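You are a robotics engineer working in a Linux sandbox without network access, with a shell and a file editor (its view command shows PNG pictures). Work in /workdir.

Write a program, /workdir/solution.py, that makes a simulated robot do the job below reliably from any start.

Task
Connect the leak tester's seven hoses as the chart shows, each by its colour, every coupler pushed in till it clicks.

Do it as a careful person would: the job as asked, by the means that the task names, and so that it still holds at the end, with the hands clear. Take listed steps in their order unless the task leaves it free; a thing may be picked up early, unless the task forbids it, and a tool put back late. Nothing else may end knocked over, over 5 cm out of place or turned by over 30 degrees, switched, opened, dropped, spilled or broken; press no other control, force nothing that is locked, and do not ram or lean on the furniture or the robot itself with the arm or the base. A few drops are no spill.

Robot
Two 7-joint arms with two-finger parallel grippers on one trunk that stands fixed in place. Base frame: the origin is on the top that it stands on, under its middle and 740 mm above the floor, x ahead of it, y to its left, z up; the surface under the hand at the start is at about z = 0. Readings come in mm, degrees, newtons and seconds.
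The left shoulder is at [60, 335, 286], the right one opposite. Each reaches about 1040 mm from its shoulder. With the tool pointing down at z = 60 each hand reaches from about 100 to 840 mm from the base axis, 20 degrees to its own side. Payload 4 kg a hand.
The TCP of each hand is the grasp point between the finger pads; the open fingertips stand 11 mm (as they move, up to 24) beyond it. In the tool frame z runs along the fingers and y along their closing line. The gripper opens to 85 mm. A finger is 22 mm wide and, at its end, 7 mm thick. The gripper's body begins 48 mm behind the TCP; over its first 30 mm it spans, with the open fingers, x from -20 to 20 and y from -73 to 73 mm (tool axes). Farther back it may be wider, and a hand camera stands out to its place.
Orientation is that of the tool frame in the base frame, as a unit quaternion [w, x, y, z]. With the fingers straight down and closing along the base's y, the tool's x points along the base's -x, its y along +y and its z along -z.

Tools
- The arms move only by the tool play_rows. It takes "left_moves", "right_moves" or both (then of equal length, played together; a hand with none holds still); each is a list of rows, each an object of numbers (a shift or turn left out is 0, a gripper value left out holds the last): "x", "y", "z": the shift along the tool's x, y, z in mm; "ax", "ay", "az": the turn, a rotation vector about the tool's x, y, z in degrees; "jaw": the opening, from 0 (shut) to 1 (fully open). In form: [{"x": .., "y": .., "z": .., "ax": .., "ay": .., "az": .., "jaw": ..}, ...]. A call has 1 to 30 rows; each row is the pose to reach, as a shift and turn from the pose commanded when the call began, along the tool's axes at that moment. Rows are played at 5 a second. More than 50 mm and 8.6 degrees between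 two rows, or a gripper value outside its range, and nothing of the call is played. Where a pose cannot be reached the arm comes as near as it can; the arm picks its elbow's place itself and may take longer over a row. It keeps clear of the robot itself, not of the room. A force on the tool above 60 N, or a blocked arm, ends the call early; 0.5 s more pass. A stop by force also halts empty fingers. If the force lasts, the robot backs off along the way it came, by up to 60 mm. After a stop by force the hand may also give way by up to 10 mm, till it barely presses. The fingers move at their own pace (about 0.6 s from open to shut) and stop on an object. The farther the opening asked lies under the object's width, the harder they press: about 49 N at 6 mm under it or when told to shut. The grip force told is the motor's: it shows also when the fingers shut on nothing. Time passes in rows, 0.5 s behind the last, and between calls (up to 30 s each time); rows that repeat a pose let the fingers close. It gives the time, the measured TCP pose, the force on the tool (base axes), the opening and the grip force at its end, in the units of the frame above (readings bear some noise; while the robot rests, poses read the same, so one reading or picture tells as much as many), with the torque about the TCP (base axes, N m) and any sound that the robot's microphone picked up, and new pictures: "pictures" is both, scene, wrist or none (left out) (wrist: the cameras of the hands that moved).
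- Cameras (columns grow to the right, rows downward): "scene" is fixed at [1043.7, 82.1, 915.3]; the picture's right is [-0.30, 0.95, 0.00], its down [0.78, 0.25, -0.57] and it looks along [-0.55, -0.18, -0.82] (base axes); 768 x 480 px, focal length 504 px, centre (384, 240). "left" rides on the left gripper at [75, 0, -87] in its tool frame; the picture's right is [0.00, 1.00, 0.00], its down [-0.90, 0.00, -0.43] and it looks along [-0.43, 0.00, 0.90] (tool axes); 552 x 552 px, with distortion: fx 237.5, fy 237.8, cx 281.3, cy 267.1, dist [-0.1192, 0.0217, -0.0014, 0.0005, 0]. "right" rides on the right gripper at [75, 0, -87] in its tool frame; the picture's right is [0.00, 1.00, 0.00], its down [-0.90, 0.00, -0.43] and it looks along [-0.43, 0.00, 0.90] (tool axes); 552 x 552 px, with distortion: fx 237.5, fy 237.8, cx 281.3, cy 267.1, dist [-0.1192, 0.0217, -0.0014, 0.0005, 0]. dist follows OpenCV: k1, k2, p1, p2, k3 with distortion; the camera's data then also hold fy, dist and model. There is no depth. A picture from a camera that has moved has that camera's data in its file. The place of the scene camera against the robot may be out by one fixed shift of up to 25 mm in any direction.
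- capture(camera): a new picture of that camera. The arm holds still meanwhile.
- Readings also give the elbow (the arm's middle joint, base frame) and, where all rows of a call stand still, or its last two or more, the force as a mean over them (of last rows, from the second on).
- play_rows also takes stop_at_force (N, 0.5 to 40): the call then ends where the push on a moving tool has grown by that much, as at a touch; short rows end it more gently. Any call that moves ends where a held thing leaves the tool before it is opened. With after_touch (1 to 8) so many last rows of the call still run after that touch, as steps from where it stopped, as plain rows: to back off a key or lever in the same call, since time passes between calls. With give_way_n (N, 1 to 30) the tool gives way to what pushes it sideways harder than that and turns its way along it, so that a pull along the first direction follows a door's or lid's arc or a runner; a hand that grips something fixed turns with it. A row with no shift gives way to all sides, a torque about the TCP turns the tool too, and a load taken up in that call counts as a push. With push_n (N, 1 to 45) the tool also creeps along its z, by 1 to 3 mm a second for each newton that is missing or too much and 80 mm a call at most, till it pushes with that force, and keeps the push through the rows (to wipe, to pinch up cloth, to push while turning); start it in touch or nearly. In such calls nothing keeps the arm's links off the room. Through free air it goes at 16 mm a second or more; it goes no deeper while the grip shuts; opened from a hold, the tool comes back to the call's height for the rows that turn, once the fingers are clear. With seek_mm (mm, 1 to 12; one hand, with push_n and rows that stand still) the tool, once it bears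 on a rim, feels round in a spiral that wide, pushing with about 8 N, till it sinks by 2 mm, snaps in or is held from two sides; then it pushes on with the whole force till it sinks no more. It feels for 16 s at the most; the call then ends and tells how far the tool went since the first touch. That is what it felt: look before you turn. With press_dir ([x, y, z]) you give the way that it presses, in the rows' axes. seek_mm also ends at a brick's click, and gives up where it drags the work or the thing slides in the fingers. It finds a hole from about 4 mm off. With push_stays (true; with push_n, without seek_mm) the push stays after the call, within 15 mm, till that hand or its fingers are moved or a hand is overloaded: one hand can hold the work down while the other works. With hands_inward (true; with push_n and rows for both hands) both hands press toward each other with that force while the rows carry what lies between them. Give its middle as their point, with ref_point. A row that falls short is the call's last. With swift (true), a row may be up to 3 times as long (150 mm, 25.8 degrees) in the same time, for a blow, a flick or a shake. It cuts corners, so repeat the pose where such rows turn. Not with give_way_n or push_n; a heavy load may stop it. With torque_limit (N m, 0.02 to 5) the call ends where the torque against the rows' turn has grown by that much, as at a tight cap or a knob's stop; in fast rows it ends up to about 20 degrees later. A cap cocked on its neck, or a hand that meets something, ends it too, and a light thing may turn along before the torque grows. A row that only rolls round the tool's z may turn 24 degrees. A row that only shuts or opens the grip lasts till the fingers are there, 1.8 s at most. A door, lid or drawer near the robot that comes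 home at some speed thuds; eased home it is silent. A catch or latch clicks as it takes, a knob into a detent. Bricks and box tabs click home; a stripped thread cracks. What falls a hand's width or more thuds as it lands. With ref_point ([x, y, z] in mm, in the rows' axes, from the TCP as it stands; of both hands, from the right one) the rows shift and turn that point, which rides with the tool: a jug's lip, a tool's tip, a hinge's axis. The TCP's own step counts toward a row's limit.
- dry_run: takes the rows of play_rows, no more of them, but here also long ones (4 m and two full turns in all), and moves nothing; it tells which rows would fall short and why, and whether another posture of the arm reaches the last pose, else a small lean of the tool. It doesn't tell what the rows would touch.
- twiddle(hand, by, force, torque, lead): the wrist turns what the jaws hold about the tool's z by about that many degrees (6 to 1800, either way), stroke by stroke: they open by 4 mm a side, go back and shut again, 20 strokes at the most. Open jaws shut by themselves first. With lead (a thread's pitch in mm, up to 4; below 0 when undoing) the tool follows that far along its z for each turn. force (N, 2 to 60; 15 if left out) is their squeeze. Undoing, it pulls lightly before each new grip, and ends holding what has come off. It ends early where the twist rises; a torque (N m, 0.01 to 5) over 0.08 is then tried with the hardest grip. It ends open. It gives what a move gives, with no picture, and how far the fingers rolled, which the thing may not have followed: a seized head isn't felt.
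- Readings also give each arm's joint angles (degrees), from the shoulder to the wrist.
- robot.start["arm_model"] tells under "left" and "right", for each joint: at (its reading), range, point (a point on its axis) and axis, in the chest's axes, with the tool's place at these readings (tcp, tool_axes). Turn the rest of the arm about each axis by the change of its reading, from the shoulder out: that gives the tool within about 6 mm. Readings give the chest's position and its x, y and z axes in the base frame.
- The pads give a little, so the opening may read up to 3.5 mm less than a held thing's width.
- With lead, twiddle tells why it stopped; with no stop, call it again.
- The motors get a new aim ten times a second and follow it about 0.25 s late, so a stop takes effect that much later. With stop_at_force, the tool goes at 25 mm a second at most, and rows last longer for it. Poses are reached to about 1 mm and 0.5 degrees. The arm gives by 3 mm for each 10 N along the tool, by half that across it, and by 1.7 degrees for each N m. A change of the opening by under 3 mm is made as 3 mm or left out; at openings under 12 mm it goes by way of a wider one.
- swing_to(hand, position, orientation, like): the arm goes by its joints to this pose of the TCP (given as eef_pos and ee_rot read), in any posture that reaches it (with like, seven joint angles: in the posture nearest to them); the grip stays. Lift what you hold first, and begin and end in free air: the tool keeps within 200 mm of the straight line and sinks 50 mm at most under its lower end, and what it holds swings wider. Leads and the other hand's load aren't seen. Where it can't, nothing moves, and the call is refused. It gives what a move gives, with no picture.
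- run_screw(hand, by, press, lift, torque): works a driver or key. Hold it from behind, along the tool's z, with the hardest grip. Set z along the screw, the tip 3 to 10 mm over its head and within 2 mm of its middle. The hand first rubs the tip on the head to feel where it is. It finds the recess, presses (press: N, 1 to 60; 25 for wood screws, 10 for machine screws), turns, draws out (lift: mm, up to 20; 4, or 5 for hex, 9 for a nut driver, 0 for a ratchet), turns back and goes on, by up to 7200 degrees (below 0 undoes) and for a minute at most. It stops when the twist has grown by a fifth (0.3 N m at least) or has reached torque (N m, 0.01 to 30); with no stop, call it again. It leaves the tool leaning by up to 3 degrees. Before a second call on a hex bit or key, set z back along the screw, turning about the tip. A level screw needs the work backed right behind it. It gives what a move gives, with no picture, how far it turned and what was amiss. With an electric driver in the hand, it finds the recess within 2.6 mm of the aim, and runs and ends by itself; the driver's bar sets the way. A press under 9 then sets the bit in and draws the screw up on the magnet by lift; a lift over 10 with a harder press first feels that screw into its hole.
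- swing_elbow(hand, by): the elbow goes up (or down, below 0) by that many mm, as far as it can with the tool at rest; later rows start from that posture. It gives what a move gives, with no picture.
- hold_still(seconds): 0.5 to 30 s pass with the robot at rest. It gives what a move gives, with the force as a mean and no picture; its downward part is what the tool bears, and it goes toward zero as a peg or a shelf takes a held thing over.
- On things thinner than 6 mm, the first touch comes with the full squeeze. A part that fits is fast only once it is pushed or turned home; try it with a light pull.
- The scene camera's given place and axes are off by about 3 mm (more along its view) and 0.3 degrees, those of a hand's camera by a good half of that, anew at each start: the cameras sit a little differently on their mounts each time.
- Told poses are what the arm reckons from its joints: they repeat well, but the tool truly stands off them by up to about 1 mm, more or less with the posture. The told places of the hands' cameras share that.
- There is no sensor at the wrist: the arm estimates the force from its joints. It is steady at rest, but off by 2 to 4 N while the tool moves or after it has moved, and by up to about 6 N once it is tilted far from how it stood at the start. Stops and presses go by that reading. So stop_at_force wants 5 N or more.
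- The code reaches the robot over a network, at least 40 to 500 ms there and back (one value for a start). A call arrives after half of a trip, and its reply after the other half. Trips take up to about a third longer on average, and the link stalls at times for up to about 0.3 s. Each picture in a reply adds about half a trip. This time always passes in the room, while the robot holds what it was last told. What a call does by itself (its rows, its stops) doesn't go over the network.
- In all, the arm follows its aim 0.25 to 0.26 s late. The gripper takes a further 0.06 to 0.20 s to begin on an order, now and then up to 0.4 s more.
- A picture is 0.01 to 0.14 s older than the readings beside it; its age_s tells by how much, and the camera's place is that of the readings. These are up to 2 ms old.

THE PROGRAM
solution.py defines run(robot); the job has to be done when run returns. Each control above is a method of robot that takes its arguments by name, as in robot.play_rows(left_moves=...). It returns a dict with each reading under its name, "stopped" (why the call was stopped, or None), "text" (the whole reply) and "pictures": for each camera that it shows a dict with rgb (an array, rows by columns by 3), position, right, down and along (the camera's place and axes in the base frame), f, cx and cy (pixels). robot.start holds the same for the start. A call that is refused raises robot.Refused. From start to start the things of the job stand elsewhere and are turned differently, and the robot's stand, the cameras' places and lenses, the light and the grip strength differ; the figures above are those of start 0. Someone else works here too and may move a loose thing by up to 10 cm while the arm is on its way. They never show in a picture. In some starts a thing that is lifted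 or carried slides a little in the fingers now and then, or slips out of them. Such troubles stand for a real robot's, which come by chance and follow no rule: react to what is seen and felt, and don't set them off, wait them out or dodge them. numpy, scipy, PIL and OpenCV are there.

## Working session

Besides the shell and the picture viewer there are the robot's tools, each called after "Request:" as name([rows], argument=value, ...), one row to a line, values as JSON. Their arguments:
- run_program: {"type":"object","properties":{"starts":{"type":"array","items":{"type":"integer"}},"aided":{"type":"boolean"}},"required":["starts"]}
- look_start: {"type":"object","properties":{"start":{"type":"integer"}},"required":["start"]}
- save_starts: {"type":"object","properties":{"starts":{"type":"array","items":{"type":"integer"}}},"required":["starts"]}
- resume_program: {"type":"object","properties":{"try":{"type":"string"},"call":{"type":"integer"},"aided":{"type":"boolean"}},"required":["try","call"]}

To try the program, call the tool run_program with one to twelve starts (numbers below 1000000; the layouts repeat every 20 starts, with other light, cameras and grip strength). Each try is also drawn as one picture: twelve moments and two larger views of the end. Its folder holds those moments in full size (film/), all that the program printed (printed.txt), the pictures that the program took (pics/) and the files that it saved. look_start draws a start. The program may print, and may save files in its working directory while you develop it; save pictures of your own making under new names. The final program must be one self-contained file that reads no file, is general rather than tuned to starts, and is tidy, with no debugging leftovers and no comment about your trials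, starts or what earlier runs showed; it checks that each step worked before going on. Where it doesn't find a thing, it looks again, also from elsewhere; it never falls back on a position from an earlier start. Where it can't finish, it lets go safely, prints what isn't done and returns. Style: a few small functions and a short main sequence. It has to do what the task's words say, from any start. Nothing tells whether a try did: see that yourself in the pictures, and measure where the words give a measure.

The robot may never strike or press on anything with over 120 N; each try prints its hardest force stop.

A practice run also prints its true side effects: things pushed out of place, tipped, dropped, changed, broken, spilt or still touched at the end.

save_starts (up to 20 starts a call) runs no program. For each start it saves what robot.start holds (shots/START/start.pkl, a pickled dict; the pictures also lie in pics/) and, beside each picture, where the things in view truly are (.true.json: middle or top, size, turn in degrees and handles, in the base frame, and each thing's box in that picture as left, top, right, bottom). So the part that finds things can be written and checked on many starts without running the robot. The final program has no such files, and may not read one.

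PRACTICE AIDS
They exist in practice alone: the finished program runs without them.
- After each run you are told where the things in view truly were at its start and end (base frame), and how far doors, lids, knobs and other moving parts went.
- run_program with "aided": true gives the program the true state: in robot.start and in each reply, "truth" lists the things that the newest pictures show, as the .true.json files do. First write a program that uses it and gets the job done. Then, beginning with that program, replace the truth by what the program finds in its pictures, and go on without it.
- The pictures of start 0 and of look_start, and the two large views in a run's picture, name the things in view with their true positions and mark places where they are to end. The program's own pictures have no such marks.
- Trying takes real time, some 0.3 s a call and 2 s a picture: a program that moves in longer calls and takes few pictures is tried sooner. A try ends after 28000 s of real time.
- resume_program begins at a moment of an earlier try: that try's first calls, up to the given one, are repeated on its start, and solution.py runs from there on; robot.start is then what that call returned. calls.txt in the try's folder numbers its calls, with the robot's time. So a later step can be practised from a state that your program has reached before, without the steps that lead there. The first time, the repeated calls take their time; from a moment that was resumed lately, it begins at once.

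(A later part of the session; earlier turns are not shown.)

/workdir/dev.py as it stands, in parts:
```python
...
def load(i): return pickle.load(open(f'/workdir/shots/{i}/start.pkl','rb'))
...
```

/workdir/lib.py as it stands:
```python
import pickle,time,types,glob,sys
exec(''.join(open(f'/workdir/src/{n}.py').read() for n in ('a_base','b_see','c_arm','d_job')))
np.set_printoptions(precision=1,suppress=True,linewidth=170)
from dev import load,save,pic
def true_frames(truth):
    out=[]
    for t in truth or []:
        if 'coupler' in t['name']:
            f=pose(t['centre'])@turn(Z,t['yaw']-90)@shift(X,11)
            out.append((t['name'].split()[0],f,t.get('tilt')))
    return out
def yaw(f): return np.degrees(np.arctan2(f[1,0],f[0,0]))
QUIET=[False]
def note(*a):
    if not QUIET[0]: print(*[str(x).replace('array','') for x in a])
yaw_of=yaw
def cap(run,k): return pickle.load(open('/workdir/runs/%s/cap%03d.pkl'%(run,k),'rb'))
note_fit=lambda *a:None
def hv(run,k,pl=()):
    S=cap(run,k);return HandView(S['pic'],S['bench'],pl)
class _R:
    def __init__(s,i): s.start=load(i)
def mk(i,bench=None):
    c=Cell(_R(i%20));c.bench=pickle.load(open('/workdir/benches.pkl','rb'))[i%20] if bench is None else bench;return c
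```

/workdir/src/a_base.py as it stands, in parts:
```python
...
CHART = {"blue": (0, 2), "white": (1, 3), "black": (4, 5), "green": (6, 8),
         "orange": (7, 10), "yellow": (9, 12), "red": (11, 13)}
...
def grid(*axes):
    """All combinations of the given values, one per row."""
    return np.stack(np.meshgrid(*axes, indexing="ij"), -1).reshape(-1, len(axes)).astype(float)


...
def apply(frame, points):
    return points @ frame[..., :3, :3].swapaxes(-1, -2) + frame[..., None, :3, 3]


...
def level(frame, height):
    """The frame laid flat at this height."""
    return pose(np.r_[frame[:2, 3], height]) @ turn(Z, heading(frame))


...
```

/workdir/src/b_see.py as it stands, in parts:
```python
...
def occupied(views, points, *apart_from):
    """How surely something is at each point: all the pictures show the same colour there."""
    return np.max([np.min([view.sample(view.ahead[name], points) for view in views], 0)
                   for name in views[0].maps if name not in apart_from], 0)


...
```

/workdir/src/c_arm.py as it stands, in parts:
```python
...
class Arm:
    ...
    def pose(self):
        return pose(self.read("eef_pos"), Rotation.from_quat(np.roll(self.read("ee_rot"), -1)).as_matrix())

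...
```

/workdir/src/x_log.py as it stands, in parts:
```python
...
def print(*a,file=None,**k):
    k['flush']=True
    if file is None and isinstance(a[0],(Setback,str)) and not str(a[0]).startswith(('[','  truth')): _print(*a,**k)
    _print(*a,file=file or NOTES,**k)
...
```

```bash
cd /workdir && cat > q3.py <<'E'
from lib import *
import multiprocessing as mp
J=[]
for fn in ('v/y.pkl','v/o.pkl'):
  for (run,a,col,pl,found,ok),(ends,F) in pickle.load(open(fn,'rb')):
    if ends and (run[-2:] in('22','17','27','21','30')) and ends[0][2,3]<20: J.append((run,a,col,pl,ends[:2-len(set(CHART[col])&pl)],ok))
def job(j):
    run,a,col,pl,ends,ok=j
    views=[hv(run,a+k,pl) for k in (0,2,4)];b=cap(run,a)['bench'];out=[]
    for l in ends:
        f=b@l
        back,side=grid((0,25,40,55,70),(0,)).T
        flat=level(f,f[2,3]);moves=pose(np.c_[back,side,0*back]@flat[:3,:3].T)
        column=apply(moves@flat,grid(range(-42,-9,4),range(-12,13,4),range(10,60,3)))
        c=[200*occupied(views,column,col,*x).mean(1) for x in (("steel",),("steel","yellow"))]
        out.append((c[0][1],'%s %d %s %s %s %s %s'%(run[-2:],a,col[:3],'P' if ok else '-',l[:2,3].round().astype(int),c[0].round(1),c[1].round(1))))
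    return out
with mp.Pool(2) as p: R=sum(p.map(job,J),[])
print(len(R),np.percentile([r[0] for r in R],[10,50,70,80,90]))
for c,s in R:
    if c>.8 or s.startswith('22') and 'bla' in s: print(s)
E
export OMP_NUM_THREADS=1; python q3.py
```

```text
168 [0.  3.2 3.8 4.3 6.2]
17 124 yel P [112 589] [11.8  1.3  0.   0.   0. ] [11.8  1.3  0.   0.   0. ]
22 113 yel P [ 78 593] [ 0.6  8.  11.4 10.9  9.4] [ 0.6  8.  11.4 10.9  9.4]
22 152 yel P [ 72 584] [10.8  1.4  0.   0.   0. ] [10.8  1.4  0.   0.   0. ]
27 195 yel - [ 46 613] [0.7 6.1 7.5 7.6 7.9] [0.7 6.1 7.5 7.6 7.9]
27 207 yel - [ 43 613] [ 1.8 11.3 16.  15.8 12.3] [ 1.8 11.3 16.  15.8 12.3]
27 225 yel - [ 46 620] [6.2 2.7 5.1 8.4 8.8] [6.2 2.7 5.1 8.4 8.8]
27 244 yel - [ 45 621] [4.6 2.4 3.6 4.6 3.2] [4.6 2.4 3.6 4.6 3.2]
27 256 yel - [ 43 621] [ 3.3  8.1 10.6 11.8 10.3] [ 3.3  8.1 10.6 11.8 10.3]
27 362 yel P [ 99 605] [7.8 2.1 0.3 0.  0. ] [7.8 2.1 0.3 0.  0. ]
30 159 yel P [108 599] [6.  6.5 0.3 0.  0. ] [6.  6.5 0.3 0.  0. ]
17 4 red - [172 651] [4.3 1.5 0.  0.  0. ] [0.  0.3 0.  0.  0. ]
17 4 red - [181 701] [4.1 1.4 0.  0.  0. ] [0.1 0.3 0.  0.  0. ]
17 24 red P [103 739] [3.6 2.7 0.  0.  0. ] [0. 0. 0. 0. 0.]
17 24 red P [ 81 635] [4.4 2.7 0.  0.  0. ] [0. 0. 0. 0. 0.]
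17 60 red - [ 99 732] [3.9 3.2 0.  0.  0. ] [0. 0. 0. 0. 0.]
17 84 red P [ 78 686] [2.9 2.5 0.  0.  0. ] [0.2 0.  0.  0.  0. ]
17 225 ora P [146 471] [9.7 6.3 0.  0.  0. ] [0.1 0.  0.  0.  0. ]
17 225 ora P [170 475] [8.6 2.1 0.  0.  0. ] [0.1 0.  0.  0.  0. ]
17 290 ora - [ 88 506] [ 6.4 19.8 15.2  0.7  0. ] [0. 0. 0. 0. 0.]
17 335 ora - [130 486] [6.2 3.9 0.  0.  0. ] [0. 0. 0. 0. 0.]
17 355 ora P [115 461] [5.8 2.9 0.  0.  0. ] [0. 0. 0. 0. 0.]
17 394 gre P [116 379] [11.6  3.1  0.   0.   0. ] [5.5 0.  0.  0.  0. ]
17 394 gre P [114 327] [6.  3.1 0.  0.  0. ] [0. 0. 0. 0. 0.]
17 433 gre P [103 333] [2.5 1.5 0.  0.  0. ] [0. 0. 0. 0. 0.]
17 471 bla P [153 265] [7.2 2.5 0.  0.  0. ] [0. 0. 0. 0. 0.]
17 471 bla P [135 216] [7.2 2.5 0.  0.  0. ] [0. 0. 0. 0. 0.]
17 509 bla P [ 59 198] [6.1 5.2 0.  0.  0. ] [0. 0. 0. 0. 0.]
17 545 whi P [181 165] [5.7 1.6 0.  0.  0. ] [0. 0. 0. 0. 0.]
17 545 whi P [155 118] [5.4 1.5 0.  0.  0. ] [0. 0. 0. 0. 0.]
17 583 whi P [155 175] [2.9 2.5 0.  0.  0. ] [0. 0. 0. 0. 0.]
17 621 blu P [196  15] [5.9 2.9 0.  0.  0. ] [0.  0.1 0.  0.  0. ]
17 621 blu P [210 -15] [8.  4.9 0.  0.  0. ] [0. 0. 0. 0. 0.]
17 660 blu - [88 52] [ 4.6 10.3  8.   1.   0. ] [0.  7.7 8.  1.  0. ]
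17 690 blu - [63 45] [3.2 7.1 4.  0.  0. ] [0.  4.2 4.  0.  0. ]
17 706 blu - [76 44] [3.9 6.  2.7 0.  0. ] [0.  2.7 2.7 0.  0. ]
17 736 blu - [90 47] [4.6 3.6 0.  0.  0. ] [0.  0.4 0.  0.  0. ]
17 771 blu - [112  36] [6.8 7.5 0.  0.  1.6] [4.3 5.8 0.  0.  1.6]
17 795 blu - [109  38] [3.9 3.5 0.  0.  1.2] [1.6 2.3 0.  0.  1.2]
17 829 blu - [78 45] [1.5 1.3 0.  0.  0. ] [1.2 1.2 0.  0.  0. ]
17 914 blu - [105  42] [4.3 3.1 0.  0.  3.2] [0.1 0.  0.  0.  3.2]
17 931 blu - [84 47] [8.3 5.2 0.  0.  0. ] [4.1 1.7 0.  0.  0. ]
21 4 red P [ 80 693] [5.  2.9 0.  0.  0. ] [0.  0.2 0.  0.  0. ]
21 4 red P [ 70 645] [5.9 3.4 0.  0.  0. ] [0.  0.2 0.  0.  0. ]
21 37 red P [ 53 698] [4.9 4.1 0.  0.  0. ] [0. 0. 0. 0. 0.]
21 145 ora P [124 465] [6.2 2.6 0.  0.  0. ] [0. 0. 0. 0. 0.]
21 145 ora P [130 517] [25.2  6.2  0.   0.   0. ] [0. 0. 0. 0. 0.]
21 181 ora P [119 506] [16.7  8.5  0.   0.   0. ] [0. 0. 0. 0. 0.]
21 219 gre P [ 60 316] [5.3 3.5 0.  0.  0. ] [0. 0. 0. 0. 0.]
21 219 gre P [ 83 363] [14.6  3.2  0.   0.   0. ] [9.8 0.  0.  0.  0. ]
21 255 gre P [ 63 332] [5.3 3.  0.  0.  0. ] [0. 0. 0. 0. 0.]
21 287 bla P [ 91 218] [6.7 4.  0.  0.  0. ] [0. 0. 0. 0. 0.]
21 287 bla P [ 94 165] [7.5 4.4 0.  0.  0. ] [0. 0. 0. 0. 0.]
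21 323 bla P [101 156] [7.4 6.1 0.  0.  0. ] [0. 0. 0. 0. 0.]
21 360 whi - [175 140] [7.7 1.4 0.  0.  0. ] [0. 0. 0. 0. 0.]
21 360 whi - [157 249] [6.6 2.8 0.3 0.2 0. ] [0.  0.4 0.3 0.2 0. ]
21 383 whi P [162 138] [5.4 2.2 0.  0.  0. ] [0. 0. 0. 0. 0.]
21 383 whi P [ 66 255] [2.9 2.8 0.1 0.1 0.1] [0.2 0.1 0.1 0.1 0.1]
21 420 whi - [105 259] [7.7 4.1 0.1 0.  1.7] [5.9 2.2 0.1 0.  1.7]
21 489 blu P [149  13] [6.1 3.7 0.  0.  0. ] [0. 0. 0. 0. 0.]
21 489 blu P [128  61] [ 6.9 11.5 10.   8.7  5.6] [ 1.3  8.1 10.   8.7  5.6]
21 530 blu P [136   6] [4.9 4.4 0.  0.  0. ] [0. 0. 0. 0. 0.]
22 4 red - [129 752] [7.  2.9 0.  0.  0. ] [0.  0.2 0.  0.  0. ]
22 4 red - [129 699] [6.4 2.9 0.  0.  0. ] [0.  0.2 0.  0.  0. ]
22 22 red P [ 78 630] [5.4 3.6 0.  0.  0. ] [0.  0.1 0.  0.  0. ]
22 22 red P [ 96 762] [5.7 3.2 0.  0.  0. ] [0.  0.2 0.  0.  0. ]
22 55 red - [ 97 744] [5.5 5.  0.  0.  0. ] [0.1 0.  0.  0.  0. ]
22 77 red P [ 77 689] [4.7 4.1 0.  0.  0. ] [0.1 0.1 0.  0.  0. ]
22 187 ora P [ 67 363] [6.9 3.9 0.  0.  0. ] [0. 0. 0. 0. 0.]
22 187 ora P [ 70 415] [6.4 4.2 0.  0.  0. ] [0. 0. 0. 0. 0.]
22 225 ora P [ 94 427] [5.8 3.7 0.  0.  0. ] [0. 0. 0. 0. 0.]
22 259 gre P [ 80 215] [5.1 3.  0.  0.  0.4] [0.  0.  0.  0.  0.4]
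22 259 gre P [ 80 269] [4.2 3.  0.  0.  0. ] [0. 0. 0. 0. 0.]
22 297 gre P [ 84 267] [4.4 3.7 0.  0.  0. ] [0. 0. 0. 0. 0.]
22 331 bla P [185 415] [7.  5.6 0.  0.  0. ] [0. 0. 0. 0. 0.]
22 331 bla P [146 387] [11.9  5.3  0.5  0.3  0. ] [5.5 0.  0.5 0.3 0. ]
22 367 bla - [182 384] [6.2 7.8 4.3 0.1 0. ] [5.7 7.2 4.3 0.1 0. ]
22 766 whi P [172 105] [5.7 3.5 0.  0.  0. ] [0. 0. 0. 0. 0.]
22 766 whi P [150 145] [5.6 3.2 0.  0.  0. ] [0. 0. 0. 0. 0.]
22 801 whi P [ 79 148] [3.4 3.  0.  0.  0. ] [0. 0. 0. 0. 0.]
22 834 blu P [ 92 -21] [5.  2.9 0.  0.  0. ] [0. 0. 0. 0. 0.]
22 834 blu P [ 67 -67] [5.  2.8 0.  0.  0. ] [0.1 0.  0.  0.  0. ]
22 872 blu P [ 89 -14] [3.6 3.2 0.  0.  0. ] [0. 0. 0. 0. 0.]
27 4 red - [199 706] [7.3 1.1 0.  0.  0. ] [0.3 0.2 0.  0.  0. ]
27 4 red - [230 664] [7.9 1.5 0.  0.  0. ] [0.4 0.3 0.  0.  0. ]
27 27 red - [120 647] [4.6 1.4 0.  0.  0. ] [0.1 0.2 0.  0.  0. ]
27 27 red - [ 99 683] [4.4 0.9 0.  0.  0. ] [0.1 0.1 0.  0.  0. ]
27 45 red - [141 551] [6.  2.4 0.5 1.  1.7] [0.9 0.9 0.3 0.7 1.1]
27 45 red - [133 637] [5.  2.2 0.  0.  0.1] [0.  0.1 0.  0.  0. ]
27 63 red - [198 626] [4.9 2.  0.7 1.5 1.4] [0.  0.1 0.  0.  0. ]
27 63 red - [183 549] [14.4  3.4  0.1  0.   0.4] [0.9 0.7 0.1 0.  0.4]
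27 88 red P [182 641] [4.5 3.  0.  0.  0. ] [0. 0. 0. 0. 0.]
27 129 red P [187 724] [2.9 3.2 0.1 0.  0. ] [0.2 0.1 0.  0.  0. ]
27 400 ora P [ 78 470] [4.5 3.1 0.  0.  0. ] [0. 0. 0. 0. 0.]
27 400 ora P [102 457] [5.1 2.9 0.  0.  1. ] [0. 0. 0. 0. 0.]
27 451 ora - [ 35 381] [4.8 3.2 0.  0.  0. ] [0. 0. 0. 0. 0.]
27 469 ora P [159 387] [3.9 3.4 0.  0.  0. ] [0. 0. 0. 0. 0.]
27 508 gre P [ 85 243] [5.6 3.3 0.  0.  0. ] [0. 0. 0. 0. 0.]
27 508 gre P [ 89 295] [5.3 3.2 0.  0.  0. ] [0. 0. 0. 0. 0.]
27 545 gre P [100 306] [4.7 4.  0.  0.  0. ] [0. 0. 0. 0. 0.]
27 579 bla P [ 80 181] [6.3 3.5 0.  0.  0. ] [0. 0. 0. 0. 0.]
27 579 bla P [ 78 129] [7.7 4.3 0.  0.  1.3] [0. 0. 0. 0. 0.]
27 615 bla P [ 89 126] [6.7 5.7 0.  0.  0. ] [0. 0. 0. 0. 0.]
27 652 whi - [151 102] [5.8 3.4 0.  0.  0. ] [0. 0. 0. 0. 0.]
27 652 whi - [145 239] [4.7 4.3 0.2 0.1 0. ] [0.  0.  0.2 0.1 0. ]
27 675 whi - [140  93] [5.9 3.7 0.  0.  0. ] [0. 0. 0. 0. 0.]
27 675 whi - [104 213] [6.4 3.  0.2 0.2 0. ] [4.5 1.6 0.2 0.2 0. ]
27 693 whi - [106  82] [5.  4.4 0.  0.  0. ] [0. 0. 0. 0. 0.]
27 693 whi - [132 215] [3.7 3.8 0.6 0.5 0. ] [0.  0.3 0.6 0.5 0. ]
27 720 whi - [94 91] [4.2 3.9 0.  0.  0. ] [0. 0. 0. 0. 0.]
27 720 whi - [145 237] [9.5 6.7 2.6 1.3 0.3] [5.8 3.1 2.6 1.3 0.3]
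27 738 whi - [85 85] [4.5 3.9 0.  0.  0. ] [0. 0. 0. 0. 0.]
27 738 whi - [132 208] [3.4 4.2 1.1 0.7 0. ] [0.  0.9 1.1 0.7 0. ]
27 764 whi - [77 85] [4.1 3.7 0.  0.  0. ] [0. 0. 0. 0. 0.]
27 764 whi - [ 97 208] [4.9 6.7 6.4 4.8 1. ] [3.6 5.4 6.4 4.8 1. ]
27 783 whi P [64 85] [4.1 3.6 0.  0.  0. ] [0. 0. 0. 0. 0.]
27 783 whi P [124 202] [4.1 5.3 1.5 1.4 0. ] [0.  1.4 1.5 1.4 0. ]
27 818 whi P [57 84] [5.4 2.9 0.  0.  0. ] [2.2 0.  0.  0.  0. ]
27 849 blu P [ 94 -52] [3.3 3.  0.  0.  0. ] [0.1 0.  0.  0.  0. ]
27 849 blu P [73 -5] [3.4 3.1 0.  0.  0. ] [0. 0. 0. 0. 0.]
27 884 blu P [105 -29] [4.4 3.8 0.  0.  0. ] [0. 0. 0. 0. 0.]
30 4 red - [131 716] [5.8 3.3 0.  0.  0. ] [0.  0.2 0.  0.  0. ]
30 4 red - [116 666] [5.3 2.9 0.  0.  0. ] [0.  0.1 0.  0.  0. ]
30 23 red P [ 98 734] [5.1 3.5 0.  0.  0. ] [0.  0.1 0.  0.  0. ]
30 23 red P [ 78 607] [4.4 2.8 0.  0.  0. ] [0.  0.2 0.  0.  0. ]
30 55 red - [ 94 731] [5.1 4.4 0.  0.  0. ] [0.1 0.  0.  0.  0. ]
30 77 red P [ 69 693] [4.7 4.1 0.  0.  0. ] [0.2 0.1 0.  0.  0. ]
30 195 ora - [ 75 456] [5.4 3.2 0.  0.  0. ] [0. 0. 0. 0. 0.]
30 195 ora - [ 76 505] [29.4 26.8 18.  14.8  7.5] [0. 0. 0. 0. 0.]
30 206 ora P [ 75 456] [5.3 3.3 0.  0.  0. ] [0. 0. 0. 0. 0.]
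30 206 ora P [ 76 505] [29.3 25.5 17.4 14.2  7.3] [0. 0. 0. 0. 0.]
30 241 ora - [ 80 462] [4.9 3.  0.  0.  0. ] [0. 0. 0. 0. 0.]
30 259 ora P [150 436] [5.8 3.2 0.  0.  0. ] [0.2 0.  0.  0.  0. ]
30 297 gre P [ 88 351] [5. 3. 0. 0. 0.] [0. 0. 0. 0. 0.]
30 297 gre P [101 401] [10.1 13.6  4.2  0.   0. ] [ 5.8 10.3  4.   0.   0. ]
30 335 gre P [ 74 354] [5.3 3.4 0.  0.  0. ] [0. 0. 0. 0. 0.]
30 370 bla P [ 99 271] [6.4 4.2 0.  0.  0. ] [0. 0. 0. 0. 0.]
30 370 bla P [ 74 245] [7.2 4.1 0.  0.  0. ] [0. 0. 0. 0. 0.]
30 469 whi P [83 78] [3.5 3.1 0.  0.  0. ] [0. 0. 0. 0. 0.]
30 469 whi P [ 59 124] [8.6 3.2 0.  0.  0. ] [5. 0. 0. 0. 0.]
30 505 whi P [80 74] [3.6 3.2 0.  0.  0. ] [0. 0. 0. 0. 0.]
30 536 blu P [113 -52] [4.3 3.9 0.  0.  0. ] [0. 0. 0. 0. 0.]
30 536 blu P [97 -3] [3.7 3.2 0.  0.  0. ] [0. 0. 0. 0. 0.]
30 572 blu P [116 -27] [4.  3.5 0.  0.  0. ] [0. 0. 0. 0. 0.]
```

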